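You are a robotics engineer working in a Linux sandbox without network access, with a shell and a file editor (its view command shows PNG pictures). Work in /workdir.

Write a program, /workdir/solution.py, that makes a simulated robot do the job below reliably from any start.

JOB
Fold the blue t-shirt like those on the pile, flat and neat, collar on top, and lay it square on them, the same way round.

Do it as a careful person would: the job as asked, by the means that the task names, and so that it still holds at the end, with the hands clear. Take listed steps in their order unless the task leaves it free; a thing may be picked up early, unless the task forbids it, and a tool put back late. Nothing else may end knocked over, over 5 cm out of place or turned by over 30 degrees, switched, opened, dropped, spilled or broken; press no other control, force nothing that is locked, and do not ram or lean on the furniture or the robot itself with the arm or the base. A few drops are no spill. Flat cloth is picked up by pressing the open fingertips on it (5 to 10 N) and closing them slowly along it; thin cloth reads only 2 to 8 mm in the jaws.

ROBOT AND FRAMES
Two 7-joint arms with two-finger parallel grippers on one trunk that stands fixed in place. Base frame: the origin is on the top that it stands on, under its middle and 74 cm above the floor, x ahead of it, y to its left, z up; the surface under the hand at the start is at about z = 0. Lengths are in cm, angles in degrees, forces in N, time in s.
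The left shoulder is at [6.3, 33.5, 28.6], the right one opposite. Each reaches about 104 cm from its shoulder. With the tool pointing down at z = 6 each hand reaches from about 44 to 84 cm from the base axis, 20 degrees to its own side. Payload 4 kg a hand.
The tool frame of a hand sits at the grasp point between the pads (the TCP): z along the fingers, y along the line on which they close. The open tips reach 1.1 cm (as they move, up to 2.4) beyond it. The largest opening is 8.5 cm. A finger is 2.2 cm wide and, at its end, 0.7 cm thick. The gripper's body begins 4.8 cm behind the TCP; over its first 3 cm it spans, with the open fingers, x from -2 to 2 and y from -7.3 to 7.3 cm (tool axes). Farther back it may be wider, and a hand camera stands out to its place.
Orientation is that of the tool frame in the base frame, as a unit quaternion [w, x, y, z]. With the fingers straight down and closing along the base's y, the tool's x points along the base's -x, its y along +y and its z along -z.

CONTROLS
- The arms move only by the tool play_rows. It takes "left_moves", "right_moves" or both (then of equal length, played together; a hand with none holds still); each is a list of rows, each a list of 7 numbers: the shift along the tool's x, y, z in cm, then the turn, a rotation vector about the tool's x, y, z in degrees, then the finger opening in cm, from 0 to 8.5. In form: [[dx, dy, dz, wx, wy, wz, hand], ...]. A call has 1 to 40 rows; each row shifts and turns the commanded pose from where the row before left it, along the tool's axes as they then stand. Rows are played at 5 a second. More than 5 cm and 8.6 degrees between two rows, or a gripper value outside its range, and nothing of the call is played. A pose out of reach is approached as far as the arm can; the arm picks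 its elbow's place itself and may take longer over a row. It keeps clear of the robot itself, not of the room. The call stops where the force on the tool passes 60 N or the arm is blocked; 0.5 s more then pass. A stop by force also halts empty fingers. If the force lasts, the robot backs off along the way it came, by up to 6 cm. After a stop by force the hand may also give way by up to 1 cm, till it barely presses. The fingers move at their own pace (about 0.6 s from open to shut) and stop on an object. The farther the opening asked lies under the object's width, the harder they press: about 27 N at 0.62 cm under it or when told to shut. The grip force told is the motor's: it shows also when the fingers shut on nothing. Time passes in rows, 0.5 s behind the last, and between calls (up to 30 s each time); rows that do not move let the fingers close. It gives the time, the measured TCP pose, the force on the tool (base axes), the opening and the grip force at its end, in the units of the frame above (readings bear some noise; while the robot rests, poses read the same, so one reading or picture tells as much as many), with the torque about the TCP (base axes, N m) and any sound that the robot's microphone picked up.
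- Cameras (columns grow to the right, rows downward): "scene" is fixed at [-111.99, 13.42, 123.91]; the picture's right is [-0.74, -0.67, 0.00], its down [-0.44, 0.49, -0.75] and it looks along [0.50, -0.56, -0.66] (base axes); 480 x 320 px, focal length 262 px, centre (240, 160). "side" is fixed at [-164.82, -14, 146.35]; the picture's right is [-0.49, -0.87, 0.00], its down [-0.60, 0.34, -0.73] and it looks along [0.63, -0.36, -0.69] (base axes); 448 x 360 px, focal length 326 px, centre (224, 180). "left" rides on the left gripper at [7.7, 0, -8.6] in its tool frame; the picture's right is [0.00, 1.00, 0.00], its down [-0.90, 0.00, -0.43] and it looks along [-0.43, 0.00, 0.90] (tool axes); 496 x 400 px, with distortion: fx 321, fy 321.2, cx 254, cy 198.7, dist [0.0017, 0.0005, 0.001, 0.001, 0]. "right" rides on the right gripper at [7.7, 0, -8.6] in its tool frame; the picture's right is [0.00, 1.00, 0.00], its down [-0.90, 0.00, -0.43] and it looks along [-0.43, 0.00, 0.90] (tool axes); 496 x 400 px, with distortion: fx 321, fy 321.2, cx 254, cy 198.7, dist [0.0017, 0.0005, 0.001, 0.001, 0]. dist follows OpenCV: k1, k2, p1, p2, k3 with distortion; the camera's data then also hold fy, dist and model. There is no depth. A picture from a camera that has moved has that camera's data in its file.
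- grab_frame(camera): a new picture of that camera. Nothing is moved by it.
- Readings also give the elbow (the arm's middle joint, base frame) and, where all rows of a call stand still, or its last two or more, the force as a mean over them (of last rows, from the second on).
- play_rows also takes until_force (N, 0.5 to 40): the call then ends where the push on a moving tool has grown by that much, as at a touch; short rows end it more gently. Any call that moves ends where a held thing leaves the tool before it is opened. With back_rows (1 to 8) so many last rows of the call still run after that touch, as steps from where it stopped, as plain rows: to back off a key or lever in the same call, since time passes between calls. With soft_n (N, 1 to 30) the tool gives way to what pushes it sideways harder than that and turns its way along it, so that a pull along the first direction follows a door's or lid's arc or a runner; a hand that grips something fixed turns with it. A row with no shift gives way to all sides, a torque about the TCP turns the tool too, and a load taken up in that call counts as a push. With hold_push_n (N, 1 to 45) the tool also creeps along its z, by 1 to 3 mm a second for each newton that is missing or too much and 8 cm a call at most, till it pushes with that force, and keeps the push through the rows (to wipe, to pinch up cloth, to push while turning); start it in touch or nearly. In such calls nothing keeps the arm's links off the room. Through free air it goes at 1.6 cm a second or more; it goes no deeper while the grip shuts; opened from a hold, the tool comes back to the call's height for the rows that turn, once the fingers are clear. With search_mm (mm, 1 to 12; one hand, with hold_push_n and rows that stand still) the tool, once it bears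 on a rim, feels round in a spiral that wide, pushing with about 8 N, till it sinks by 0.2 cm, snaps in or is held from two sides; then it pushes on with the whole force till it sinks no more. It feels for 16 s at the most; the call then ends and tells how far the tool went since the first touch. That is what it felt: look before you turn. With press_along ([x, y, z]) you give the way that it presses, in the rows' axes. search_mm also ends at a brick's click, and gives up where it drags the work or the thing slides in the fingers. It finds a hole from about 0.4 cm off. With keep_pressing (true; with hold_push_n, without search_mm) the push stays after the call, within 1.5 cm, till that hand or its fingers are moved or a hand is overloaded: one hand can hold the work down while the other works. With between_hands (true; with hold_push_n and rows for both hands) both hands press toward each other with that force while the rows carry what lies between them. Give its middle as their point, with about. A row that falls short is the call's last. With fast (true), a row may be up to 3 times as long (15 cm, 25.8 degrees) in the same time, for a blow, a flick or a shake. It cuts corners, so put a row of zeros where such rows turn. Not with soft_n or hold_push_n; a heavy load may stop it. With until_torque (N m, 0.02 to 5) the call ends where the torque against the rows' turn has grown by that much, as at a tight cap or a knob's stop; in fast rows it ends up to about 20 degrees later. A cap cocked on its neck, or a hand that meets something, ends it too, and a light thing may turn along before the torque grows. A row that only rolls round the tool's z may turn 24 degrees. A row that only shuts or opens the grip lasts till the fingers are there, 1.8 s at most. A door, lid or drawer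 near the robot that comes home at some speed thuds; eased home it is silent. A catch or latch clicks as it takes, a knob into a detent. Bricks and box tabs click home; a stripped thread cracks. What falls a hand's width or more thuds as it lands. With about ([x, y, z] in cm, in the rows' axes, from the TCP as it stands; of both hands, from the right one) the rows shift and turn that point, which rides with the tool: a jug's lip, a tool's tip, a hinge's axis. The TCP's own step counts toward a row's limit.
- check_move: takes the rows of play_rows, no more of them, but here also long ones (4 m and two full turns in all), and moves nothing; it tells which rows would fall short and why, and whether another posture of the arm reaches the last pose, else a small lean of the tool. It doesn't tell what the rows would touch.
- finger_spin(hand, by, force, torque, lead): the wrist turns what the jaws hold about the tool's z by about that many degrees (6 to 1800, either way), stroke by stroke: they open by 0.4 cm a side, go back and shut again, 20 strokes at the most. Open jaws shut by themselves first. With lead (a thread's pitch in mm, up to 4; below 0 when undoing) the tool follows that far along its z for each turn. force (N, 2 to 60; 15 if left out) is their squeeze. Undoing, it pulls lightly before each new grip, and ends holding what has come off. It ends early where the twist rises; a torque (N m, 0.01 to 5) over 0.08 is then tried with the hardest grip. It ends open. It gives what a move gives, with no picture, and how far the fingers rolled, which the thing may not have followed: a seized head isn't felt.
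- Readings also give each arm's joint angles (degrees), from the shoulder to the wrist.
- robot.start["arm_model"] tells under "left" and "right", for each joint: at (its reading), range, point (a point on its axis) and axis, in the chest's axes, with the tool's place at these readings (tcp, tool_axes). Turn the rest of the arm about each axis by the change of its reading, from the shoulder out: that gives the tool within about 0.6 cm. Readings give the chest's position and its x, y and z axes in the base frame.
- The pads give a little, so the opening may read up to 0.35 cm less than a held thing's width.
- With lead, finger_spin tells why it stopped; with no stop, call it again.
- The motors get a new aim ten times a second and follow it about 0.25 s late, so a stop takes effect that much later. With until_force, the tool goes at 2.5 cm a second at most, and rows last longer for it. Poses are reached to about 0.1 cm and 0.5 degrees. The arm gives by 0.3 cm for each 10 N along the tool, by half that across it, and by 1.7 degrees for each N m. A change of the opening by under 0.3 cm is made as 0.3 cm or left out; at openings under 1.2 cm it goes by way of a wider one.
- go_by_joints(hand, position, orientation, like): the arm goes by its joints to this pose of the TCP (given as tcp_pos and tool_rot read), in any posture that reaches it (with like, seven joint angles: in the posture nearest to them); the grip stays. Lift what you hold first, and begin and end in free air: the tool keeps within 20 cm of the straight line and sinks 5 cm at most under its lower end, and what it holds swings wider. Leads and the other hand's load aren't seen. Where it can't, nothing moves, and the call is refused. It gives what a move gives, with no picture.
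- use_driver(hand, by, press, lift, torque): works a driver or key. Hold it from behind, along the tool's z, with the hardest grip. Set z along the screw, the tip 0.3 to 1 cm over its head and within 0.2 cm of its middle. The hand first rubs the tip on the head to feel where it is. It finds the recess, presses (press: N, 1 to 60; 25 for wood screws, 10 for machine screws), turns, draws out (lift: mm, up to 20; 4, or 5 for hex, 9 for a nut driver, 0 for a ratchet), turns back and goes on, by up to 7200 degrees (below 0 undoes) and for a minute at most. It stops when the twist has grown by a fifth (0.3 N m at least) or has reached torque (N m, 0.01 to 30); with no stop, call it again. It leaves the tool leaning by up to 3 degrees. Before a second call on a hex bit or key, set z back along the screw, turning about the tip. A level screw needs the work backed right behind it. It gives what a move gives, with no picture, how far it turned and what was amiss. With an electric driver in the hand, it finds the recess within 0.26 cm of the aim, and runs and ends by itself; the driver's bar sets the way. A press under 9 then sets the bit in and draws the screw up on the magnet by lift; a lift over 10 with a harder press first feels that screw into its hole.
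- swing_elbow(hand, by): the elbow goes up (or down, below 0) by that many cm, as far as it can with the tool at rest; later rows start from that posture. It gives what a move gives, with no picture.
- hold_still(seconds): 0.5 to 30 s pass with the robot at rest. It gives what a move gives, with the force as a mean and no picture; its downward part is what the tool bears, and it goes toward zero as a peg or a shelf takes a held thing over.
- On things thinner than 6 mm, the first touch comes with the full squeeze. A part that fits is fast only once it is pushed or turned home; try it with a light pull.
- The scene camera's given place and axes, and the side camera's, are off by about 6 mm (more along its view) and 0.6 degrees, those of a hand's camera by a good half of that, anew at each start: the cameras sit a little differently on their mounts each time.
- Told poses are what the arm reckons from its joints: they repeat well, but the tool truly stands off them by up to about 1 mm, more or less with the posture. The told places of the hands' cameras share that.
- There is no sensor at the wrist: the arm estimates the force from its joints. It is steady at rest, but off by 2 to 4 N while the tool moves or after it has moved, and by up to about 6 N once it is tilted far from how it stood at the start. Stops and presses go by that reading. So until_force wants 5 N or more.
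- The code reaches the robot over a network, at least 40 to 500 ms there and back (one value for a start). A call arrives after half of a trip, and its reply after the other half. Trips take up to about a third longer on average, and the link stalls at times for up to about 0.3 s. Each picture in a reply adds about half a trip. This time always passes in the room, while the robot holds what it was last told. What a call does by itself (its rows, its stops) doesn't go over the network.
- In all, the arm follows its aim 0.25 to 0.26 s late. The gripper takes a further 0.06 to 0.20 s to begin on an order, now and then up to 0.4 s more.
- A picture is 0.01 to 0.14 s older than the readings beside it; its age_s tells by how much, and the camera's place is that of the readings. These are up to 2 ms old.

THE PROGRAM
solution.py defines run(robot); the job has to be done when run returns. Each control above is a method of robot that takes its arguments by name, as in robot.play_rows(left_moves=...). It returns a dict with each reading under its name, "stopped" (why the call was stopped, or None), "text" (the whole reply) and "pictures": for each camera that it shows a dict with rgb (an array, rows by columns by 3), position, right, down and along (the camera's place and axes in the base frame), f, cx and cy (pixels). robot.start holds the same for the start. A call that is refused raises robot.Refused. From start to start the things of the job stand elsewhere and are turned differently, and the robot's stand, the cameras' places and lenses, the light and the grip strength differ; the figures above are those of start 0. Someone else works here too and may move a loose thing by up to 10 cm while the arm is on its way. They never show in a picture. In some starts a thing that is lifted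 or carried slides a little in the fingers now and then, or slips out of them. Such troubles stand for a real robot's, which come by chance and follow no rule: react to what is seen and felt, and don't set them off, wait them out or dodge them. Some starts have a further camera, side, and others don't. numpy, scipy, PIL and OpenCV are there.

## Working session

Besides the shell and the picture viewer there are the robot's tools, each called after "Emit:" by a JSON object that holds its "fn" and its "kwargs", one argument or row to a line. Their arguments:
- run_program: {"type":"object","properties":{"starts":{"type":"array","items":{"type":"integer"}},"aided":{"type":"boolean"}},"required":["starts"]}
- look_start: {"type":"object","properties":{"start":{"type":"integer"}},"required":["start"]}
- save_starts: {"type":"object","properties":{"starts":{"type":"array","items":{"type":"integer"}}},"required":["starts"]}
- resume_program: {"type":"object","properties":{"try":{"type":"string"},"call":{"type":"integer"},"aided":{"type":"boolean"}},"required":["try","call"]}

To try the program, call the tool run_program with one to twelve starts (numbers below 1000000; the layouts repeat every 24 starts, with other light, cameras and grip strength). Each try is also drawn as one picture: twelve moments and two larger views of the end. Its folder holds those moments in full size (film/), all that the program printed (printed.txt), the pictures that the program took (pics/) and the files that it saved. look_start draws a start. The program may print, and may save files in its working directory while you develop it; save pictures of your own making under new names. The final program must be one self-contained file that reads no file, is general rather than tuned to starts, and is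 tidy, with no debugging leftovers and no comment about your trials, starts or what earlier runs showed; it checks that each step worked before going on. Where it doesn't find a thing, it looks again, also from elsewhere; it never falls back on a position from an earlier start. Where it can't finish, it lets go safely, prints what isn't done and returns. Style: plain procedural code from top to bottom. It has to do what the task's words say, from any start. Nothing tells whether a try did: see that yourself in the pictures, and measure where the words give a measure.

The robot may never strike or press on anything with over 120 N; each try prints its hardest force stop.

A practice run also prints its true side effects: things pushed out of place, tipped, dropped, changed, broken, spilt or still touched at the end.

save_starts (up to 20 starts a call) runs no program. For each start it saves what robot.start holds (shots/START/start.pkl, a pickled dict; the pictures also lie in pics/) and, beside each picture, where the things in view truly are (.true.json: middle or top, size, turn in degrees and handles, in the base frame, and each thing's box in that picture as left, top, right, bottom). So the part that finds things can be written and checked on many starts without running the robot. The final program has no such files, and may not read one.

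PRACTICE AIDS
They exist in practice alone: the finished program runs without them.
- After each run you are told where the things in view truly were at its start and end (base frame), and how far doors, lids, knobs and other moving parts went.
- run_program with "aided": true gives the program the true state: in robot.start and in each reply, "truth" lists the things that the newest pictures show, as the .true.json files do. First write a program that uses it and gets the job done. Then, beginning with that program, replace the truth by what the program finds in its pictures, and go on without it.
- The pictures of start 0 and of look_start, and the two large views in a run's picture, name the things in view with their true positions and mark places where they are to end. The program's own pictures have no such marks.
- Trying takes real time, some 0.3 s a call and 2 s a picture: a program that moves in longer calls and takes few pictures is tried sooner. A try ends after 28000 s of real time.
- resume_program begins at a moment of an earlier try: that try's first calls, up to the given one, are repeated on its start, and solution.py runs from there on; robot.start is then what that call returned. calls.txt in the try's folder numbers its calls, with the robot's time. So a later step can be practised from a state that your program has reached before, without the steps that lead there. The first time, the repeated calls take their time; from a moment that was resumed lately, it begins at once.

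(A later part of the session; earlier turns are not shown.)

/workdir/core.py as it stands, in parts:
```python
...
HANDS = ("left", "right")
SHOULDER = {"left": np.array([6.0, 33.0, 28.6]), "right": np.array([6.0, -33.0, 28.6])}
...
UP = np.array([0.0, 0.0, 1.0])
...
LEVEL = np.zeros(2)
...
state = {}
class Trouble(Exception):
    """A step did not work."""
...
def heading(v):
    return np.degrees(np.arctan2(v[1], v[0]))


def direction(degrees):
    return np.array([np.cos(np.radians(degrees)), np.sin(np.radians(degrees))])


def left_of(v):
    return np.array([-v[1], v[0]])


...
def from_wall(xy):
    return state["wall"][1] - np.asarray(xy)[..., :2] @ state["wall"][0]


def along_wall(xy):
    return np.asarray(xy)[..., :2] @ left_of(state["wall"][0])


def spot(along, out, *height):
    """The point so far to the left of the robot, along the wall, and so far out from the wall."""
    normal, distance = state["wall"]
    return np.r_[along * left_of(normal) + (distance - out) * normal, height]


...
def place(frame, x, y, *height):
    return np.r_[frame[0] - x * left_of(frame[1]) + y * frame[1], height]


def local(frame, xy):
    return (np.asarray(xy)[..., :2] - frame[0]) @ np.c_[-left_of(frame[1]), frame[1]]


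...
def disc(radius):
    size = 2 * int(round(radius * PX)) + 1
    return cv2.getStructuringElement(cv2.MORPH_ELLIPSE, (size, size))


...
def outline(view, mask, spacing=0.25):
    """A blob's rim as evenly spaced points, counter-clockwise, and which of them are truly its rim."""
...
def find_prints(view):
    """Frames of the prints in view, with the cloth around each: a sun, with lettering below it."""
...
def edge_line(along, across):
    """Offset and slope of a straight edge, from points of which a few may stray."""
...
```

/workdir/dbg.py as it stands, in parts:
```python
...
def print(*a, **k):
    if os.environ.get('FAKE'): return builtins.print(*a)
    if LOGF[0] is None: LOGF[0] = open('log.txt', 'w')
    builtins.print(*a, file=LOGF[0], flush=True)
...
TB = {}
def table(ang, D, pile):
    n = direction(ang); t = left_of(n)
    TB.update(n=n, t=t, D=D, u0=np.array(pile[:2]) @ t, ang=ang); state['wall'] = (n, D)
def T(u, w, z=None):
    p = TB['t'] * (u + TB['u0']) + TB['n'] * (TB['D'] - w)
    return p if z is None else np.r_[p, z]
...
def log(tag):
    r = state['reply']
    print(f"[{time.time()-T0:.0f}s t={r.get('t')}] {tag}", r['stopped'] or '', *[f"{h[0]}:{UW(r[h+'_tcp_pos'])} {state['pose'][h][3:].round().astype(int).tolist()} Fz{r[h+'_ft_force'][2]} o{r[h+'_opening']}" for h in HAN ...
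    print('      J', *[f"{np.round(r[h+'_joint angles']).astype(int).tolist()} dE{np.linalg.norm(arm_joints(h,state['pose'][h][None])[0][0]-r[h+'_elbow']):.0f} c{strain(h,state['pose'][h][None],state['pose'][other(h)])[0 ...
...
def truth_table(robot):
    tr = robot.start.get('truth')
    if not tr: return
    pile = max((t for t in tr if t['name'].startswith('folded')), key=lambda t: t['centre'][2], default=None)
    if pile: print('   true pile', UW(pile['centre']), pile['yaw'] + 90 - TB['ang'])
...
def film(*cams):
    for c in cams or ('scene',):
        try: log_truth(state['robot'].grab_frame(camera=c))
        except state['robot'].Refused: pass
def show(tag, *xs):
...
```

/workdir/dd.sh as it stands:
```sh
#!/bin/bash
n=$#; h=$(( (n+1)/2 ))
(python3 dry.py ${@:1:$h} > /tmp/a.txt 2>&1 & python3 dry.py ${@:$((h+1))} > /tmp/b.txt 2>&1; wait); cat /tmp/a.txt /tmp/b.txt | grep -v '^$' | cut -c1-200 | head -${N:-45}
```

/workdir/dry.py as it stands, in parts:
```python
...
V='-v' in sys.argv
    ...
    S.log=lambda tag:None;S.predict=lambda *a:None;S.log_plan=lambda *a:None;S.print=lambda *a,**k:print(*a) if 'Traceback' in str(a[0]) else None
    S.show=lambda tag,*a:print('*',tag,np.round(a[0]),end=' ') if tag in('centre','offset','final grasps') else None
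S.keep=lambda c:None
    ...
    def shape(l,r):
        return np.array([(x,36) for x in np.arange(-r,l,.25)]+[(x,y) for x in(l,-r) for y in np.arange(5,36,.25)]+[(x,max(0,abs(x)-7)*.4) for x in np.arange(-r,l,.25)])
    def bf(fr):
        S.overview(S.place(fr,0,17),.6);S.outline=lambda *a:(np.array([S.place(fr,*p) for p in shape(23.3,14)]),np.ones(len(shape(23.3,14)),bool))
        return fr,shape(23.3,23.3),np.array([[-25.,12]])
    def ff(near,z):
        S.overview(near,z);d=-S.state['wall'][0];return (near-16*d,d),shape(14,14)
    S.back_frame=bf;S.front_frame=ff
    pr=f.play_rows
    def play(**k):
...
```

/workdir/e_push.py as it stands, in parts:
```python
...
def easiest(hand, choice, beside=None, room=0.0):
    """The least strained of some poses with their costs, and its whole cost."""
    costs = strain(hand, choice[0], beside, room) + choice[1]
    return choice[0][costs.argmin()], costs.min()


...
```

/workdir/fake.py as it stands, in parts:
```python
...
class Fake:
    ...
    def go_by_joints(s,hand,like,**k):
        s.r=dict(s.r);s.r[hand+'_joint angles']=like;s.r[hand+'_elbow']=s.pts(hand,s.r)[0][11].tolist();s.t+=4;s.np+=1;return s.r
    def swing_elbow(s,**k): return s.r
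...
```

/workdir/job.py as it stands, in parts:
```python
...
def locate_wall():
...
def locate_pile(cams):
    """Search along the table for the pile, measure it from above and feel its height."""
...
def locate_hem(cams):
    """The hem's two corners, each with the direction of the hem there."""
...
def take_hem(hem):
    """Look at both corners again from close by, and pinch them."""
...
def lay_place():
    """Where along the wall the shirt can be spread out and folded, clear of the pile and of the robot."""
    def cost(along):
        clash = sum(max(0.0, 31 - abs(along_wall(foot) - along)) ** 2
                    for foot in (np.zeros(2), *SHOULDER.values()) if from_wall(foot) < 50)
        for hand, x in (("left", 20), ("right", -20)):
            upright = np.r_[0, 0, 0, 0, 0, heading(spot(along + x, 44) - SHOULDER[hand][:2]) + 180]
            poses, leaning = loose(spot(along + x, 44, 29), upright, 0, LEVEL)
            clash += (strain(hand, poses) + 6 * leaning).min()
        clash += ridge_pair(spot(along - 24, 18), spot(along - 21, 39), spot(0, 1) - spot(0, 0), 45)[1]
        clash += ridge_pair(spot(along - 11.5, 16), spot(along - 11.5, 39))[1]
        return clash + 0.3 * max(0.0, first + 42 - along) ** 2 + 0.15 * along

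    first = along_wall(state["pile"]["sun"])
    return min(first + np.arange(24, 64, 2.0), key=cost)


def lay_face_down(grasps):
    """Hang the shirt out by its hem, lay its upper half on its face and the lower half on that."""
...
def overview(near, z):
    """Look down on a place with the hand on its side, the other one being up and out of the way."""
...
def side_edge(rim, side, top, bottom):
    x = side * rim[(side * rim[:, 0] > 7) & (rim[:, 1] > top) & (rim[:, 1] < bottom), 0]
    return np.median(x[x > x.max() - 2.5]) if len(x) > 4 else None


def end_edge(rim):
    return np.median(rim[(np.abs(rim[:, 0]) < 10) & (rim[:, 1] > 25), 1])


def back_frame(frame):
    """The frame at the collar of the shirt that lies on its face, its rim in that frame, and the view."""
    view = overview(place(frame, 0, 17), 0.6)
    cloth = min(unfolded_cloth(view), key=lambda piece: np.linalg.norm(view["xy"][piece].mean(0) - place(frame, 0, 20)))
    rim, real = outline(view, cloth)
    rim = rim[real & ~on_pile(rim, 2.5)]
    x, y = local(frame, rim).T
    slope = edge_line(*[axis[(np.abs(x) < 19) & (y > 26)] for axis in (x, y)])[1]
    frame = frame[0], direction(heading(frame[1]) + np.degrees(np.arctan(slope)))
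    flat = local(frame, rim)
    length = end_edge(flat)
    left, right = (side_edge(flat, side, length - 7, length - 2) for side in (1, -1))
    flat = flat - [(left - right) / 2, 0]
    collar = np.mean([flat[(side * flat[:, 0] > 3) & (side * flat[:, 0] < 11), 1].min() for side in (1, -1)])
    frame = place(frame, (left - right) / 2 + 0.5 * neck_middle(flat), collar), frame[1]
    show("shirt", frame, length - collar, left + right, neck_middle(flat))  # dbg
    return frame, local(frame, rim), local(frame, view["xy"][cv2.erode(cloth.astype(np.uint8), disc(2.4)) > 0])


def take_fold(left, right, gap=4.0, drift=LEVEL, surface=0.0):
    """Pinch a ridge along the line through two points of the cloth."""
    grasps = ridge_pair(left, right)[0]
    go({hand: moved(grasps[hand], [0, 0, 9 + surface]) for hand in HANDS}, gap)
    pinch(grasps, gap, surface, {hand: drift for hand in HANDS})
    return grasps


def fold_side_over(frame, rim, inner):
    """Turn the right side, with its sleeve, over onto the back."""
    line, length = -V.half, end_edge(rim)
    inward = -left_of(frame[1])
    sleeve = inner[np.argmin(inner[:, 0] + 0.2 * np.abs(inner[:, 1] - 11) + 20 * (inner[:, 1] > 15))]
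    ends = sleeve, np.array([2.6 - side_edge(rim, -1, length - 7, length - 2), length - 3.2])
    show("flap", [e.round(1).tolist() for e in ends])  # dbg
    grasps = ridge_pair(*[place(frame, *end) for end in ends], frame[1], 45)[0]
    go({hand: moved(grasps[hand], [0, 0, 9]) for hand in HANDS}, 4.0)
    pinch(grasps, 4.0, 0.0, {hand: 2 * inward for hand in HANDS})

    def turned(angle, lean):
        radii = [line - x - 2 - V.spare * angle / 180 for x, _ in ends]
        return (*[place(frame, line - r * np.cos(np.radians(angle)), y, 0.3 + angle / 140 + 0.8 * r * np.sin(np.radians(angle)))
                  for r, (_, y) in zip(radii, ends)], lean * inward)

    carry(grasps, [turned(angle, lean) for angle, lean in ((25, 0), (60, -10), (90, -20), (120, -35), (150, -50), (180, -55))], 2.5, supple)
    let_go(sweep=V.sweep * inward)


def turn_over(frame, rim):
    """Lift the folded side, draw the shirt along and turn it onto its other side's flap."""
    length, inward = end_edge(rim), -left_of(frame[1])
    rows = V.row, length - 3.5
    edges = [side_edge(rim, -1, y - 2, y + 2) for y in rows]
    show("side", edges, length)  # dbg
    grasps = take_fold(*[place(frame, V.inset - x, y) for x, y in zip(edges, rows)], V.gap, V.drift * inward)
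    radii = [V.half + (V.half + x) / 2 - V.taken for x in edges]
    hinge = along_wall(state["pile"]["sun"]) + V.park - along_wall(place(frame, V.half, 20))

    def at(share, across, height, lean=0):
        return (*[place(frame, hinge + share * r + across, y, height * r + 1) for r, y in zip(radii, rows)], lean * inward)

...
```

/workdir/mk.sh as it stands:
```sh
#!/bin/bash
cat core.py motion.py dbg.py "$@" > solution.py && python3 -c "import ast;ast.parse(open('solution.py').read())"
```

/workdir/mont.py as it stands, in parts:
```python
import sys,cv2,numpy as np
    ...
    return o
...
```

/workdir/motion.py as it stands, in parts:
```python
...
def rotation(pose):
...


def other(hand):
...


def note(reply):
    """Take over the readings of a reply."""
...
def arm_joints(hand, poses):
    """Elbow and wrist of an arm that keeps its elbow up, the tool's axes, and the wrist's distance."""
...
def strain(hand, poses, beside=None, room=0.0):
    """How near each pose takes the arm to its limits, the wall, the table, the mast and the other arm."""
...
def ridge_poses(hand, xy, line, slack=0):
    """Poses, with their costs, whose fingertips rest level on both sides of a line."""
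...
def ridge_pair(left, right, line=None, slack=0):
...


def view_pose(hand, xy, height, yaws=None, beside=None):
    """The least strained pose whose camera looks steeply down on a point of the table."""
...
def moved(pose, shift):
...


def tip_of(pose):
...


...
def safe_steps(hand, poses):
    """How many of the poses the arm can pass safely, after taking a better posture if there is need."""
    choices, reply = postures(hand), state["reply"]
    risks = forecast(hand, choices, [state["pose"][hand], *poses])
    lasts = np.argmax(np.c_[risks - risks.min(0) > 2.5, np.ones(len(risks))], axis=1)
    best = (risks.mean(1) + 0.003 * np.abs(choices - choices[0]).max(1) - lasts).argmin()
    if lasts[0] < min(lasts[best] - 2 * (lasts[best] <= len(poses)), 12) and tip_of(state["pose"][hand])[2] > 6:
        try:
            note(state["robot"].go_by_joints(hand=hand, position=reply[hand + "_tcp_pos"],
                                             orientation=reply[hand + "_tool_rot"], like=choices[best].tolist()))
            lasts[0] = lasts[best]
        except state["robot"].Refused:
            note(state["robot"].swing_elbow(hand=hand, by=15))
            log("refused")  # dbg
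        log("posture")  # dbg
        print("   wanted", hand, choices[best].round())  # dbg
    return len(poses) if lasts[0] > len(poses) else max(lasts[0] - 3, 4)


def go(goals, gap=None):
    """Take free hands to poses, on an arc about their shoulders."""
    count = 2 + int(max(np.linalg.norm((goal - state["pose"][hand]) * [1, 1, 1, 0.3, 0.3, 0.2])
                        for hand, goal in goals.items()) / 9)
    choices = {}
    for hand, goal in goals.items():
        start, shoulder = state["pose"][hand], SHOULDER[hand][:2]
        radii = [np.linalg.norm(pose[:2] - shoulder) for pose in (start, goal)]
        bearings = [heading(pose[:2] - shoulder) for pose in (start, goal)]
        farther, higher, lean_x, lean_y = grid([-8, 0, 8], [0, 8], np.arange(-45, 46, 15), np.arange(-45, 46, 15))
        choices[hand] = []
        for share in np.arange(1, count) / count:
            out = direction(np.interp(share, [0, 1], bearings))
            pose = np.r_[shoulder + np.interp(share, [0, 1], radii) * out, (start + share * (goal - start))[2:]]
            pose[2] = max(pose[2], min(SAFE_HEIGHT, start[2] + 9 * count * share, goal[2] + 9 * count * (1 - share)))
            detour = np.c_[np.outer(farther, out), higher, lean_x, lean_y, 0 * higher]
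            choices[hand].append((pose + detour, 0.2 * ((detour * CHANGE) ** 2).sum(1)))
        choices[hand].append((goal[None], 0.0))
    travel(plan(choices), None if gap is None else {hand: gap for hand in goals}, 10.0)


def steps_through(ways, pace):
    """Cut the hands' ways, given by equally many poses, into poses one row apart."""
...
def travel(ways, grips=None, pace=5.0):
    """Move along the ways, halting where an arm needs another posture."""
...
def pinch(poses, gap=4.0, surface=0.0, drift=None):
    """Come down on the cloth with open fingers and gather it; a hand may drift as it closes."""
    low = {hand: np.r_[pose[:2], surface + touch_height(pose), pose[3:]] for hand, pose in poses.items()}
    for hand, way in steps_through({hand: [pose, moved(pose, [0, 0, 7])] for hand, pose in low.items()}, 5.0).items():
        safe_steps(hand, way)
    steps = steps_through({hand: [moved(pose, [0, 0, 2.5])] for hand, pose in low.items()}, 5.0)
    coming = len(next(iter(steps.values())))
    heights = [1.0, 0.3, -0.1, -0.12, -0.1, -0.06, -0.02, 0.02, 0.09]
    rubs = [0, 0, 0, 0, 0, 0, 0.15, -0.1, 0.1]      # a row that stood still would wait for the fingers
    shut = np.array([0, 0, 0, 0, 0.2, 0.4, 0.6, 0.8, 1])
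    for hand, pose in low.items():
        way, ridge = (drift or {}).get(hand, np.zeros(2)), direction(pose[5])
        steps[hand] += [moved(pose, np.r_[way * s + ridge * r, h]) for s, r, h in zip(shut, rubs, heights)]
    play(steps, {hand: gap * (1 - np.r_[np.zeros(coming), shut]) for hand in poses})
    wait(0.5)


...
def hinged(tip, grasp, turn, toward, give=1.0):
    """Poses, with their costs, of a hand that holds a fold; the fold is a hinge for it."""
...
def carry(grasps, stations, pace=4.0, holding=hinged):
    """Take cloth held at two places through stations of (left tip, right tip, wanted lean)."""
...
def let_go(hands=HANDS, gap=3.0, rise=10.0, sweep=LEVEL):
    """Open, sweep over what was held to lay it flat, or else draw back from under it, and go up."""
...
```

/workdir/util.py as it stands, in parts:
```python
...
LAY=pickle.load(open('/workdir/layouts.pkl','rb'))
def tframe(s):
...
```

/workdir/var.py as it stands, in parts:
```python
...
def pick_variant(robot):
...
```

Emit:
{"fn": "run_program", "kwargs": {
  "starts": [0,6,12,2],
  "aided": true
}}

```text
start 0: the program ran to its end; ended at 34 s after 28 calls; force stops 0; side effects: none; picture: runs/026_start0/film.png
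truly, at the start (base frame, cm): blue t-shirt middle [32.8, -20.2, 3.3], its own corners (two of the hem, then the upper outer ends) [[40.0, -40.8, 0.2], [12.1, -16.6, 0.2], [34.7, -7.3, 0.1], [42.3, -17.0, 0.1]], the middle of its top edge [35.7, -17.9, 7.3], 25% lying open; folded blue t-shirt middle [53.4, -58.2, 2.9], turned -44.0 degrees; folded blue t-shirt middle [54.3, -56.6, 0.9], turned -46.0 degrees
truly, at the end (base frame, cm): blue t-shirt middle [33.7, -21.1, 3.2], its own corners (two of the hem, then the upper outer ends) [[44.4, -44.8, 0.2], [12.0, -18.6, 0.8], [34.7, -7.3, 0.2], [42.3, -17.0, 0.1]], the middle of its top edge [35.9, -18.1, 7.2], 28% lying open; folded blue t-shirt middle [52.8, -57.2, 2.9], turned -41.0 degrees; folded blue t-shirt middle [53.5, -55.8, 0.9], turned -43.0 degrees

start 6: the program ran to its end; ended at 38 s after 28 calls; force stops 0; side effects: none; picture: runs/026_start6/film.png
truly, at the start (base frame, cm): blue t-shirt middle [34.7, -17.3, 3.3], its own corners (two of the hem, then the upper outer ends) [[42.3, -37.7, 0.2], [13.9, -14.2, 0.2], [36.3, -4.4, 0.1], [44.1, -13.9, 0.1]], the middle of its top edge [37.5, -14.9, 7.3], 25% lying open; folded blue t-shirt middle [53.4, -58.2, 2.9], turned -44.0 degrees; folded blue t-shirt middle [54.3, -56.6, 0.9], turned -46.0 degrees
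truly, at the end (base frame, cm): blue t-shirt middle [34.7, -17.3, 3.3], its own corners (two of the hem, then the upper outer ends) [[42.3, -37.7, 0.2], [13.9, -14.2, 0.2], [36.3, -4.4, 0.1], [44.1, -13.9, 0.1]], the middle of its top edge [37.5, -14.9, 7.3], 25% lying open; folded blue t-shirt middle [53.4, -58.5, 2.9], turned -42.0 degrees; folded blue t-shirt middle [54.1, -56.8, 0.9], turned -43.0 degrees

start 12: the program ran to its end; ended at 24 s after 18 calls; force stops 0; side effects: uniform was pushed out of place; picture: runs/026_start12/film.png
truly, at the start (base frame, cm): blue t-shirt middle [32.8, -20.7, 3.3], its own corners (two of the hem, then the upper outer ends) [[39.4, -41.4, 0.2], [12.3, -16.4, 0.2], [35.1, -7.8, 0.1], [42.4, -17.7, 0.1]], the middle of its top edge [35.8, -18.4, 7.3], 25% lying open; folded blue t-shirt middle [53.4, -58.2, 2.9], turned -44.0 degrees; folded blue t-shirt middle [54.3, -56.6, 0.9], turned -46.0 degrees
truly, at the end (base frame, cm): blue t-shirt middle [32.8, -20.7, 3.3], its own corners (two of the hem, then the upper outer ends) [[39.4, -41.4, 0.2], [12.3, -16.4, 0.2], [35.1, -7.8, 0.1], [42.4, -17.7, 0.1]], the middle of its top edge [35.8, -18.4, 7.3], 25% lying open; folded blue t-shirt middle [47.7, -52.5, 2.9], turned -44.0 degrees; folded blue t-shirt middle [53.4, -55.7, 0.9], turned -46.0 degrees
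EXC TypeError("'NoneType' object is not subscriptable")

start 2: the program ran to its end; ended at 36 s after 28 calls; force stops 0; side effects: none; picture: runs/026_start2/film.png
truly, at the start (base frame, cm): blue t-shirt middle [38.8, -23.8, 3.3], its own corners (two of the hem, then the upper outer ends) [[45.1, -44.6, 0.2], [18.3, -19.2, 0.2], [41.3, -11.0, 0.1], [48.4, -21.0, 0.1]], the middle of its top edge [41.8, -21.6, 7.3], 25% lying open; folded blue t-shirt middle [55.9, -61.8, 2.9], turned -46.0 degrees; folded blue t-shirt middle [56.9, -60.5, 0.9], turned -49.0 degrees
truly, at the end (base frame, cm): blue t-shirt middle [40.5, -25.5, 3.1], its own corners (two of the hem, then the upper outer ends) [[49.4, -48.8, 0.2], [18.0, -25.4, 0.6], [41.2, -10.9, 0.3], [48.4, -21.0, 0.1]], the middle of its top edge [42.3, -22.4, 7.0], 28% lying open; folded blue t-shirt middle [55.7, -62.2, 2.9], turned -48.0 degrees; folded blue t-shirt middle [57.0, -61.6, 0.9], turned -50.0 degrees
```

```bash
cd /workdir; for s in 0 6 12 2; do echo == $s; grep -E '^   \*|force|true' runs/026_start$s/log.txt | cut -c1-200; done
```

```text
== 0
[10s t=11.2] play stopped in row 19 (right hand): the force on the tool changed by as much as was asked; the commanded pose now lies on the row's line, as far along as the tool got l:[45.2, 28.3, 41.3
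   * pile {'frame': ('F', [0.2, 30.7], 0.8), 'sun': [-0.2, 49.6], 'width': 27.33, 'length': 35.16} 3.93
   true pile [-0.6, 48.3, 2.9] 1.0
   force [2.2, -2.6, 2.4]
   force [1.7, -0.8, 1.3]
   force [2.6, -0.3, 0.5]
   force [2.2, -0.9, -1.4]
   * pile {'frame': ('F', [10.3, 31.7], 3.8), 'sun': [9.1, 50.5], 'width': 26.99, 'length': 35.1}
   * slab [8.9, 48.7, 2.9] -41.0
   * slab [8.6, 47.3, 0.9] -44.0
   force [-2.7, 4.0, 1.3]
   force [-5.1, 2.7, 2.4]
   force [-2.3, 4.6, 1.6]
   force [-1.2, 3.0, 3.5]
   * pile {'frame': ('F', [2.2, 30.9], 4.2), 'sun': [0.7, 49.8], 'width': 27.38, 'length': 35.14}
   * slab [0.5, 48.0, 2.9] -41.0
   * slab [1.0, 46.5, 0.9] -43.0
== 6
[10s t=10.9] play stopped in row 19 (right hand): the force on the tool changed by as much as was asked; the commanded pose now lies on the row's line, as far along as the tool got l:[45.8, 28.3, 41.4
   * pile {'frame': ('F', [0.3, 31.4], 0.9), 'sun': [-0.1, 50.3], 'width': 27.51, 'length': 35.36} 3.91
   true pile [-0.1, 48.8, 2.9] 1.0
   force [0.8, -2.8, 1.7]
   force [2.1, -1.1, -1.5]
   force [2.7, -1.3, -0.8]
   force [3.0, -2.3, -0.1]
   * pile {'frame': ('F', [9.2, 32.0], 2.6), 'sun': [8.4, 51.0], 'width': 27.2, 'length': 35.32}
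   * slab [8.7, 49.3, 2.9] -42.0
   * slab [8.4, 47.8, 0.9] -44.0
   force [-1.9, 1.4, -0.5]
   force [-2.5, 1.7, 0.1]
   force [-3.5, 1.8, 1.0]
   force [-4.3, 3.0, 4.1]
   * pile {'frame': ('F', [0.1, 31.6], 2.4), 'sun': [-0.5, 50.5], 'width': 27.18, 'length': 35.34}
   * slab [-0.3, 49.0, 2.9] -42.0
   * slab [0.4, 47.3, 0.9] -43.0
== 12
[10s t=10.9] play stopped in row 19 (right hand): the force on the tool changed by as much as was asked; the commanded pose now lies on the row's line, as far along as the tool got l:[46.1, 28.4, 41.4
   * pile {'frame': ('F', [0.2, 30.2], 0.8), 'sun': [-0.1, 49.3], 'width': 27.58, 'length': 35.53} 3.94
   true pile [0.3, 47.8, 2.9] 1.0
   force [1.6, -0.6, -0.7]
   force [2.6, -2.3, 1.3]
   force [1.8, -1.1, 0.5]
   force [2.2, -1.3, 0.4]
   * pile None
   * slab [8.3, 47.8, 2.9] -44.0
   * slab [2.0, 46.0, 0.9] -46.0
== 2
[10s t=10.5] play stopped in row 19 (right hand): the force on the tool changed by as much as was asked; the commanded pose now lies on the row's line, as far along as the tool got l:[50.8, 28.3, 41.4
   * pile {'frame': ('F', [-0.5, 30.4], -1.6), 'sun': [-0.1, 49.6], 'width': 28.05, 'length': 35.79} 3.79
   true pile [0.6, 48.8, 2.9] -1.0
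   force [0.4, -1.1, 0.7]
   force [1.0, -1.9, 0.9]
   force [1.1, -3.4, 1.4]
   force [1.2, -1.6, 1.8]
   * pile {'frame': ('F', [15.1, 30.2], -0.0), 'sun': [15.2, 49.4], 'width': 27.33, 'length': 35.66}
   * slab [14.7, 48.6, 2.9] -45.0
   * slab [14.0, 47.1, 0.9] -47.0
   force [0.1, 1.4, 0.1]
   force [1.1, 0.3, -0.2]
   force [-0.9, 1.9, 1.7]
   force [-2.1, 1.7, 1.5]
   * pile {'frame': ('F', [-0.1, 30.9], -3.3), 'sun': [1.1, 50.0], 'width': 27.41, 'length': 35.67}
   * slab [0.4, 49.2, 2.9] -48.0
   * slab [-0.1, 47.9, 0.9] -50.0
```

View /workdir/runs/026_start2/film.png

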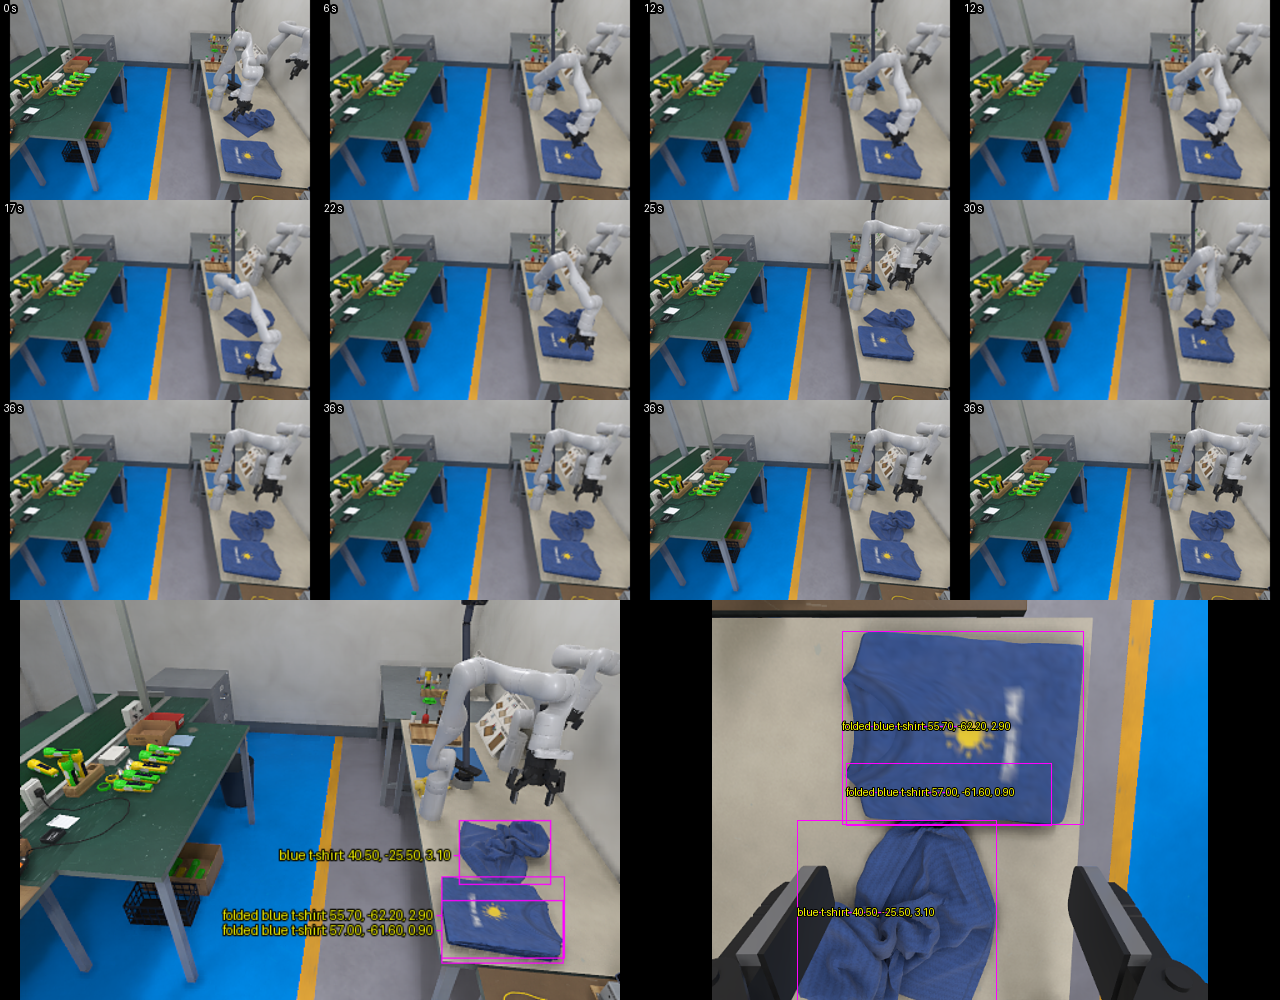

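```bash
cd /workdir
cat > kin.py <<'E'
import os,sys;os.environ['FAKE']='1'
import numpy as np,solution as S
from util import *
def setup(n):
    L=LAY[n];S.TB.clear();fr=tframe(n);o=fr(0,0,0)[:2];nn=o-fr(0,1,0)[:2]
    S.table(S.heading(nn),o@nn,L['pile']['centre'])
def seq(stations,swap=False):
    st=[(S.T(*a),S.T(*b)) for a,b,_ in stations]
    if swap: st=[s[::-1] for s in st]
    grasps,c0=S.ridge_pair(*st[0]);out=[round(c0)]
    for (l,r),(_,_,lean) in list(zip(st,stations))[1:]:
        tw=-lean*S.TB['t']
        pl=S.easiest('left',S.hinged(l,grasps['left'],0,tw))[0]
        pr,cr=S.easiest('right',S.hinged(r,grasps['right'],0,tw),pl)
        pl,cl=S.easiest('left',S.hinged(l,grasps['left'],0,tw),pr)
        out.append((round(S.strain('left',pl[None],pr)[0]),round(S.strain('right',pr[None],pl)[0])))
    return out
if __name__=='__main__':
  for n,us,ws,sw in((0,(8,12,16),(9,15,22,30),(0,)),(3,(6,12,20,30,38),(9,),(0,1)),(7,(0,5,10),(9,15,22),(0,))):
    setup(n);print('layout',n)
    for swap in sw:
      for u in us:
        for w in ws:
            f=lambda x,z,l=0,w=w:((u+x,w+10,z),(u+x,w+32.5,z),l)
            p=14.5+2+28
            print(swap,u,w,'roll',seq([f(p,0,w=6),f(p-14,30,w=6),f(12,45),f(-6,39),f(-15,30),f(0,21,30),f(12,5.5,50)],swap),'flip end',seq([((27,16,0),(27,38,0),0),f(p-38,33,w=6),f(p-10,22,30,w=6),f(p+6,2,50,w=6)],swap) if w==9 else '')
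E
python3 kin.py
```

```text
layout 0
0 8 9 roll [2, (0, 0), (0, 0), (1, 0), (8, 0), (0, 0), (0, 0)] flip end [5, (0, 0), (0, 0), (0, 1)]
0 8 15 roll [2, (0, 0), (0, 0), (1, 0), (9, 0), (0, 0), (0, 0)] flip end 
0 8 22 roll [2, (0, 0), (0, 0), (1, 0), (17, 0), (0, 0), (0, 0)] flip end 
0 8 30 roll [2, (0, 0), (1, 0), (1, 0), (50, 0), (0, 0), (0, 1)] flip end 
0 12 9 roll [2, (0, 0), (0, 0), (0, 0), (0, 0), (0, 0), (0, 0)] flip end [5, (0, 0), (0, 0), (1, 1)]
0 12 15 roll [2, (0, 0), (0, 0), (0, 0), (0, 0), (0, 0), (0, 0)] flip end 
0 12 22 roll [2, (0, 0), (0, 0), (0, 0), (1, 0), (0, 0), (0, 0)] flip end 
0 12 30 roll [2, (0, 0), (0, 0), (1, 0), (3, 0), (0, 0), (0, 1)] flip end 
0 16 9 roll [2, (0, 0), (0, 0), (0, 0), (2, 0), (0, 0), (0, 0)] flip end [5, (0, 0), (0, 0), (0, 1)]
0 16 15 roll [2, (0, 0), (0, 0), (0, 0), (1, 0), (0, 0), (0, 0)] flip end 
0 16 22 roll [2, (0, 0), (0, 0), (1, 0), (1, 0), (0, 0), (0, 0)] flip end 
0 16 30 roll [2, (0, 0), (0, 0), (0, 0), (1, 0), (0, 0), (0, 0)] flip end 
layout 3
0 6 9 roll [1, (0, 0), (0, 0), (1, 0), (94, 0), (0, 0), (0, 2)] flip end [102, (1, 0), (0, 0), (0, 0)]
0 12 9 roll [1, (0, 0), (0, 2), (0, 0), (3, 0), (0, 0), (0, 1)] flip end [102, (0, 0), (0, 0), (0, 0)]
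0 20 9 roll [1, (0, 0), (0, 1), (0, 0), (0, 0), (0, 1), (0, 0)] flip end [102, (0, 0), (0, 0), (0, 0)]
0 30 9 roll [1, (0, 0), (0, 0), (0, 0), (0, 0), (0, 0), (0, 0)] flip end [102, (0, 0), (0, 0), (0, 0)]
0 38 9 roll [2, (0, 0), (0, 0), (0, 0), (0, 0), (0, 0), (0, 0)] flip end [102, (0, 0), (0, 0), (0, 0)]
1 6 9 roll [1, (0, 0), (0, 0), (1, 1), (3, 1), (0, 0), (0, 0)] flip end [5, (0, 0), (0, 0), (0, 0)]
1 12 9 roll [1, (0, 0), (1, 1), (1, 1), (1, 1), (0, 0), (0, 0)] flip end [5, (0, 0), (0, 0), (0, 0)]
1 20 9 roll [1, (0, 0), (0, 0), (1, 1), (1, 1), (0, 0), (0, 0)] flip end [5, (0, 0), (0, 0), (1, 0)]
1 30 9 roll [2, (0, 0), (0, 0), (0, 0), (0, 0), (0, 0), (0, 0)] flip end [5, (0, 0), (0, 0), (0, 0)]
1 38 9 roll [14, (0, 0), (0, 0), (0, 0), (0, 0), (0, 0), (0, 0)] flip end [5, (0, 0), (0, 0), (0, 0)]
layout 7
0 0 9 roll [2, (0, 0), (0, 0), (0, 0), (0, 0), (0, 0), (0, 1)] flip end [2, (0, 0), (0, 0), (0, 1)]
0 0 15 roll [2, (0, 0), (0, 0), (0, 0), (0, 0), (0, 0), (0, 0)] flip end 
0 0 22 roll [2, (0, 0), (0, 0), (0, 0), (0, 0), (0, 0), (0, 0)] flip end 
0 5 9 roll [6, (0, 0), (0, 0), (0, 0), (0, 0), (0, 0), (0, 0)] flip end [2, (0, 0), (0, 0), (1, 0)]
0 5 15 roll [6, (0, 0), (0, 0), (0, 0), (0, 0), (0, 0), (0, 0)] flip end 
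0 5 22 roll [6, (0, 0), (0, 5), (0, 0), (0, 0), (0, 0), (0, 0)] flip end 
0 10 9 roll [85, (0, 0), (1, 2), (1, 0), (2, 0), (1, 0), (0, 0)] flip end [2, (0, 0), (0, 0), (0, 11)]
0 10 15 roll [85, (0, 0), (0, 1), (0, 0), (1, 0), (0, 0), (0, 0)] flip end 
0 10 22 roll [85, (0, 0), (0, 25), (0, 0), (0, 0), (0, 0), (0, 1)] flip end 
```

```bash
cd /workdir && cp motion.py motion_025.py && python3 - <<'E'
m=open('motion.py').read()
old=m[m.index("    if lasts[0] < min(lasts[best] - 2"):m.index("def go(goals")]
new='''    if lasts[0] < min(lasts[best] - 2 * (lasts[best] <= len(poses)), 12):
        try:
            if tip_of(state["pose"][hand])[2] > 6:
                note(state["robot"].go_by_joints(hand=hand, position=reply[hand + "_tcp_pos"],
                                                 orientation=reply[hand + "_tool_rot"], like=choices[best].tolist()))
                lasts[0] = lasts[best]
                log("posture")  # dbg
                print("   wanted", hand, choices[best].round())  # dbg
        except state["robot"].Refused:
            log("refused")  # dbg
        if lasts[0] < lasts[best]:
            raise_elbow(hand)
    return len(poses) if lasts[0] > len(poses) else max(lasts[0] - 3, 3)


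def raise_elbow(hand):
    if np.linalg.norm(arm_joints(hand, state["pose"][hand][None])[0][0] - state["reply"][hand + "_elbow"]) > 3.5:
        note(state["robot"].swing_elbow(hand=hand, by=15))
        log("swing " + hand)  # dbg


'''
m=m.replace(old,new)
m=m.replace('''        safe_steps(hand, way)
    steps = steps_through({hand: [moved(pose, [0, 0, 2.5])]''','''        safe_steps(hand, way)
        raise_elbow(hand)
    steps = steps_through({hand: [moved(pose, [0, 0, 2.5])]''')
m=m.replace('''    heights = [1.0, 0.3, -0.1, -0.12, -0.1, -0.06, -0.02, 0.02, 0.09]
''','')
m=m.replace('''    shut = np.array([0, 0, 0, 0, 0.2, 0.4, 0.6, 0.8, 1])
''','''    shut = np.array([0, 0, 0, 0, 0.2, 0.4, 0.6, 0.8, 1])
    heights = [1.0, 0.3, -0.1, -0.12, -0.1, -0.06, -0.02, 0.02, 0.09] - 0.07 * np.maximum((gap * (1 - shut) / 2) ** 2 - 4, 0)
''')
open('motion.py','w').write(m)

s=open('job_025.py').read()
s=s[:s.index('def take_fold(')]
s=s.replace("view = overview(place(frame, 0, 17), 0.6)","view = overview(place(frame, 0, 25), 0.6)")
s=s.replace('''    return frame, local(frame, rim), local(frame, view["xy"][cv2.erode(cloth.astype(np.uint8), disc(2.4)) > 0])''','''    return frame, local(frame, rim)''')
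s+='''def take_fold(left, right, gap=4.0, drift=LEVEL, surface=0.0):
    """Pinch a ridge along the line through two points of the cloth."""
    grasps = ridge_pair(left, right)[0]
    go({hand: moved(grasps[hand], [0, 0, 9 + surface]) for hand in HANDS}, gap)
    pinch(grasps, gap, surface, {hand: drift for hand in HANDS})
    return grasps


def work_shift():
    """How far the pile has to go to the left and toward the wall for both hands to reach all over it."""
    collar = state["pile"]["frame"][0]
    for back in (0.0, from_wall(collar) - 10):
        out = from_wall(collar) - back + 10 - from_wall(SHOULDER["left"])
        left = max(0.0, along_wall(SHOULDER["left"] - np.r_[collar, 0]) - np.sqrt(100.5 ** 2 - out ** 2) + 14)
        if along_wall(SHOULDER["right"] - np.r_[collar, 0]) - left > 34:
            break
    return left, back


def turn_over(frame, rim, along):
    """Lift the shirt's right edge, draw it along and turn it face up, with its other side under it."""
    length, inward = end_edge(rim), -left_of(frame[1])
    rows = V.end + V.below - from_wall(frame[0]), length - 3.3
    edge = side_edge(rim, -1, length - 6, length - 2)
    show("side", edge, rows)  # dbg
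    grasps = take_fold(*[place(frame, V.inset - edge, y) for y in rows], V.gap)
    radius = V.under + edge - V.inset - V.gap / 2
    goal = spot(along, 6), -state["wall"][0]

    def here(x, z):
        return (*[place(frame, x - edge, y, z) for y in rows], LEVEL)

    def there(x, z, lean=0):
        return (*[place(goal, x, y, z) for y in rows], lean * inward)

    carry(grasps, [here(V.inset + 1, 4), here(V.inset + 4, 0.6 * radius), there(-V.lead, 0.88 * radius + 1), there(-3, 0.96 * radius + 1, -10),
                   there(0.2 * radius, 0.87 * radius + 1, -20), there(0.85 * radius, 0.2 * radius + 1, -50), there(radius, 1.6, -55)], 3.5)
    let_go(sweep=V.sweep * inward)
    return place(goal, V.under, 0), goal[1]


def push_pile(goal, x, y):
    """Push the pile by its foot, along its own x or y, till that side is where the goal frame has it."""
    pile = state["pile"]
    size = np.array([pile["width"], pile["length"]]) / 2
    side = [0, size[1]] - np.array([x, y]) * (size + 1.8)
    start, stop = place(pile["frame"], *(side - 2.5 * np.array([x, y]))), place(goal, *side)
    way = place(goal, x, y) - goal[0]
    stop = start + way * ((stop - start) @ way)
    poses, costs = ridge_poses("right", start, way)
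    poses[:, :3] += [0, 0, 0.5] + 1.25 * rotation(poses).apply([0, 0, 1]) + np.outer(np.sin(np.radians(np.abs(poses[:, 3:5] @ way))), UP)
    costs += strain("right", moved(poses, np.r_[stop - start, 0]), state["pose"]["left"]) + 0.02 * (poses[:, 3:5] @ way - 25) ** 2
    first = poses[costs.argmin()]
    last = moved(first, np.r_[stop - start, 0])
    go({"right": moved(first, [0, 0, 13])}, 8.5)
    travel({"right": [first]})
    travel({"right": [last]}, None, 1.5)
    travel({"right": [moved(last, np.r_[-2 * way, 0]), moved(last, np.r_[-2.5 * way, 13])]})
    pile["frame"] = pile["frame"][0] + way * ((goal[0] - pile["frame"][0]) @ way), goal[1]


def print_frame(view, near):
    """The frame at the sun nearest to a place, square to the fold below it, and the cloth's rim in it."""
    prints = sorted(find_prints(view), key=lambda found: np.linalg.norm(found[0][0] - near))
    if not prints or np.linalg.norm(prints[0][0][0] - near) > 20:
        raise Trouble("the shirt's print was not found")
    frame, (rim, real) = prints[0][0], outline(view, prints[0][1])
    for _ in range(2):
        x, y = local(frame, rim[real]).T
        end = edge_line(*[axis[(np.abs(x) < 10) & (y > 9) & (y < 25)] for axis in (x, y)])
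        frame = frame[0], direction(heading(frame[1]) + np.degrees(np.arctan(end[1] if end else 0)))
    return frame, local(frame, rim[real])


def roll_onto_pile(near):
    """Lift the shirt by its left fold line and lay it on the pile, first one side under it and then the other."""
    pile, top = state["pile"], state["top"]
    frame = print_frame(overview(place(pile["frame"], 0, 18), top - 0.8), place(pile["frame"], 0, 19))[0]
    pile["frame"] = place(frame, *-pile["sun_at"]), frame[1]
    show("pile", pile["frame"])  # dbg
    frame, rim = print_frame(overview(near + 7 * frame[1], 0.6), near)
    x, y = rim.T
    tips_at = [rim[np.argmin(y + 99 * ((side * x < 2) | (side * x > 12)))] for side in (1, -1)]
    middle, collar = np.mean(tips_at, 0)
    length = np.median(y[(np.abs(x) < 10) & (y > 9) & (y < 25)]) - collar
    frame = place(frame, 0, collar), frame[1]
    show("shirt", frame, length, middle, collar)  # dbg
    rows = V.row, length - 3.5
    grasps = take_fold(place(frame, V.line + 0.6 * middle, rows[0]), place(frame, V.line, rows[1]), V.jaw)
    inward, down = -left_of(pile["frame"][1]), (pile["length"] - length) / 2
    half, taken = V.line, V.jaw / 2 - 0.5
    hang = 23.3 + half - taken

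    def here(x, z):
        return (*[place(frame, x, y, z) for y in rows], LEVEL)

    def there(x, z, lean=0):
        return (*[place(pile["frame"], x, y + down, top + z) for y in rows], lean * inward)

    land, radius = 23.3 - 2 * half - V.land, 2 * half - taken
    carry(grasps, [here(half - 1, 4), here(2, 20), here(-8, top + hang), there(land + 12, hang + 3), there(land, hang + 2)], 3.5)
    film("scene", "side")  # dbg
    carry(grasps, [there(land, hang), there(-half - V.loop, radius), there(-half, radius, -10),
                   there(0.3 * radius - half, 0.8 * radius, -20), there(0.85 * radius - half, 0.25 * radius + 1, -45),
                   there(radius - half + V.pull, 1.8, -V.lean)], 3.0)
    let_go(gap=3.0)


@guarded  # dbg
def run(robot):
    pick_variant(robot)  # dbg
    state.update(robot=robot, pose={}, opening={}, white={}, grip={hand: 8.5 for hand in HANDS})
    note(robot.start)
    cams = locate_pile(locate_wall())
    truth_table(robot)  # dbg
    pile = state["pile"]
    home, pile["sun_at"] = pile["frame"], local(pile["frame"], pile["sun"])
    left, back = work_shift()
    show("shift", left, back)  # dbg
    work = place(home, left, -back), home[1]
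    frame = lay_face_down(take_hem(locate_hem(cams)))
    frame = turn_over(*back_frame(frame), along_wall(work[0]) + 18.5)
    go({"left": view_pose("left", place(frame, 0, 24), 56.0)}, 8.5)
    if back:
        push_pile(work, 0, -1)
    push_pile(work, 1, 0)
    roll_onto_pile(place(frame, 0, 17.5))
    overview(place(pile["frame"], 0, 16), 5)
    show("end", pile["frame"])  # dbg
    film("scene", "side")  # dbg
    push_pile(home, -1, 0)
    if back:
        push_pile(home, 0, 1)
    overview(place(pile["frame"], 0, 16), 5)
    show("end", pile["frame"])  # dbg
'''
s=s.replace('''    first = along_wall(state["pile"]["sun"])
    hand, aside =''','''    first = along_wall(state["pile"]["frame"][0])
    hand, aside =''')
open('job.py','w').write(s)

d=open('dry.py').read()
d=d[:d.index("    def bf(fr):")]+'''    def bf(fr):
        S.overview(S.place(fr,0,25),.6);return (S.place(fr,0,4),fr[1]),shape(23.3,23.3)
    def pf(view,near):
        return (near,-S.state['wall'][0]),shape(23.3,14)-[0,17.5]
    S.back_frame=bf;S.print_frame=pf
'''+d[d.index("    pr=f.play_rows"):]
d=d.replace("'offset','final grasps'","'shift'")
open('dry.py','w').write(d)
E
grep -n "swing_elbow" -A8 fake.py | head -30
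cat > go.sh <<'E'
D="span=21.6,turn=50,end=16.5,touch=3,trail=15,sweep=4,below=1.5,inset=3,gap=5,under=14,lead=11,row=10,line=14,jaw=5.5,land=1.5,loop=3,pull=0.5,lean=50"
python3 var.py "$D" 6:"gap=4,inset=2.5,jaw=4,trail=14" 11:"gap=6,inset=3.3,jaw=6.5,land=0,loop=5" 13:"land=3,loop=1,lean=35" 12:"gap=5,inset=2,row=11,pull=1.5" 14:"end=15,row=9,lean=65" 16:"sweep=0,below=2.5,land=0,loop=2" 18:"trail=17,end=18,turn=52,jaw=7" 19:"span=22,land=-1.5,loop=4" 2:"jaw=5,pull=-0.5" 3:"gap=5" 15:"gap=5"
E
sh go.sh; ./dd.sh 0 2 16 3 15 7
```

```text
47:    def swing_elbow(s,**k): return s.r
48-    def hold_still(s,seconds): s.t+=seconds;return s.r
49-    def grab_frame(s,camera):
50-        if camera not in s.start['pictures']: raise s.Refused()
51-        return {'pictures':s.start['pictures']}
===== 0 B
* shift 14.0 * centre 48.0 
   !! go {'arms': 6.1} 
   !! push_pile>go {'arms': 3.9} 
   !! roll_onto_pile>let_go {'lmast': 2.8} 
 sim t 120 postures 3 cpu 11
===== 2 B
* shift 19.0 * centre 52.0 
   !! go {'arms': 10.4} 
   !! push_pile>go {'arms': 7.4} 
   !! push_pile>go {'arms': 1.2} 
   !! roll_onto_pile>let_go {'lmast': 3.4} 
   !! overview>go {'lq5': 1.3} 
 sim t 139 postures 6 cpu 11
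===== 16 B
* shift 13.0 * centre 48.0 
   !! go {'arms': 7.7} 
   !! push_pile>go {'arms': 3.2, 'rq4': 1.5, 'rmiss': 0.4} 
   !! push_pile {'rq4': 19.0} 
   !! push_pile {'rq4': 43.1} 
   !! push_pile {'rq4': 57.8, 'rq6': 7.9} 
   !! push_pile {'rq4': 69.5, 'rq6': 15.0} 
   !! push_pile {'rq4': 76.3, 'rq6': 19.2} 
   !! push_pile {'rq4': 71.4, 'rq6': 21.6} 
   !! push_pile {'rq4': 62.5} 
   !! roll_onto_pile>overview>go {'rq4': 73.6} 
   !! roll_onto_pile>overview>go {'rq4': 65.9} 
   !! roll_onto_pile>take_fold>go {'rq4': 127.6} 
   !! roll_onto_pile>take_fold>pinch {'rq4': 131.5} 
   !! roll_onto_pile>carry {'rq4': 130.8} 
   !! roll_onto_pile>carry {'rq4': 132.3} 
   !! roll_onto_pile>let_go {'rq4': 132.2} 
   !! overview>go {'rq4': 116.9} 
   !! push_pile>go {'rq4': 129.1} 
   !! push_pile {'rq4': 137.4} 
   !! push_pile {'rq4': 136.1} 
   !! push_pile {'rq4': 122.0} 
   !! overview>go {'rq4': 112.2} 
 sim t 125 postures 3 cpu 11
===== 3 A
* shift 13.0 * centre 62.0 
   !! turn_over>let_go {'rq6': 6.5} 
   !! push_pile>go {'arms': 11.0} 
   !! push_pile>go {'rwall': 1.9} 
   !! push_pile {'rwall': 1.9} 
```

```bash
cd /workdir && cat fake.py
```

```text
# kinematic stand-in for the robot: pseudo-inverse arms; reports limits, wall and arm-arm nearness
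import sys,json,numpy as np,importlib
from util import *
from scipy.spatial.transform import Rotation as R
from scipy.spatial.distance import cdist
import solution as S
H=('left','right')
class Fake:
    class Refused(Exception): pass
    def __init__(s,n):
        s.start=start(n);tr=[]
        for c in ('scene','side','left','right'):
            try: tr+=json.load(open(f'shots/{n}/pics/000_{c}.true.json'))['things']
            except Exception: pass
        s.start['truth']=tr;s.r=dict(s.start);s.t=0;s.n=0;s.np=0
    def pts(s,h,r):
        P,tcp,ax,_=S.linkage(h,np.array([r[h+'_joint angles']]));P=P[0];tcp=tcp[0];ax=ax[0]
        return np.vstack([np.linspace(P[1]*[1,1,0],P[1],4),np.linspace(P[1],P[3],8),np.linspace(P[3],P[5],6),np.linspace(P[5],tcp-7*ax[:,2],5),tcp+ax@S.CAMERA_IN_TOOL]),tcp,ax
    def play_rows(s,fast=False,**k):
        r=dict(s.r);n=max(len(k.get(h+'_moves') or []) for h in H);assert n<=40;s.n+=1;bad={}
        def flag(key,v):
            if v>.3: bad[key]=max(bad.get(key,0),round(float(v),1))
        for i in range(n):
            for h in H:
                rows=k.get(h+'_moves')
                if not rows: continue
                x=rows[i];m=3 if fast else 1
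                p=np.array(r[h+'_tcp_pos'],float);q=R.from_quat(np.roll(r[h+'_tool_rot'],-1))
                assert np.linalg.norm(x[:3])<=5*m and np.linalg.norm(x[3:6])<=8.6*m and 0<=x[6]<=8.5,x
                p=p+q.apply(x[:3]);q=q*R.from_rotvec(x[3:6],degrees=True)
                r[h+'_tcp_pos']=p.tolist();r[h+'_tool_rot']=np.roll(q.as_quat(),1).tolist();r[h+'_opening']=max(.36,x[6])
                pose=S.pose_of(p,q,0);a=np.array([r[h+'_joint angles']],float)
                for _ in range(2): a=S.follow(h,a,pose)
                r[h+'_joint angles']=a[0].tolist();P,tcp,ax=s.pts(h,r);r[h+'_elbow']=P[11].tolist()
                lo,hi=np.transpose(s.start['arm_model'][h]['range'])
                for jn,v in enumerate(np.maximum(lo-a[0],a[0]-hi)): flag(f'{h[0]}q{jn+1}',v)
                flag(h[0]+'miss',np.linalg.norm(tcp-p)-.5)
                if S.state.get('wall'): flag(h[0]+'wall',9-S.from_wall(P[:-1]).min());flag(h[0]+'cam',5-S.from_wall(P[-1]))
                flag(h[0]+'mast',8-np.linalg.norm(P[:,:2],axis=1).min())
            flag('arms',12-cdist(s.pts('left',r)[0][:-1],s.pts('right',r)[0][:-1]).min())
        if bad:
            import traceback;st=[f.name for f in traceback.extract_stack() if f.filename.endswith('solution.py')]
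            print('\n   !!','>'.join(x for x in st[2:] if x not in('travel','play')),bad,end=' ')
        s.t+=n*.2+.7;r['t']=round(s.t,1);s.r=r;return r
    def go_by_joints(s,hand,like,**k):
        s.r=dict(s.r);s.r[hand+'_joint angles']=like;s.r[hand+'_elbow']=s.pts(hand,s.r)[0][11].tolist();s.t+=4;s.np+=1;return s.r
    def swing_elbow(s,**k): return s.r
    def hold_still(s,seconds): s.t+=seconds;return s.r
    def grab_frame(s,camera):
        if camera not in s.start['pictures']: raise s.Refused()
        return {'pictures':s.start['pictures']}
```

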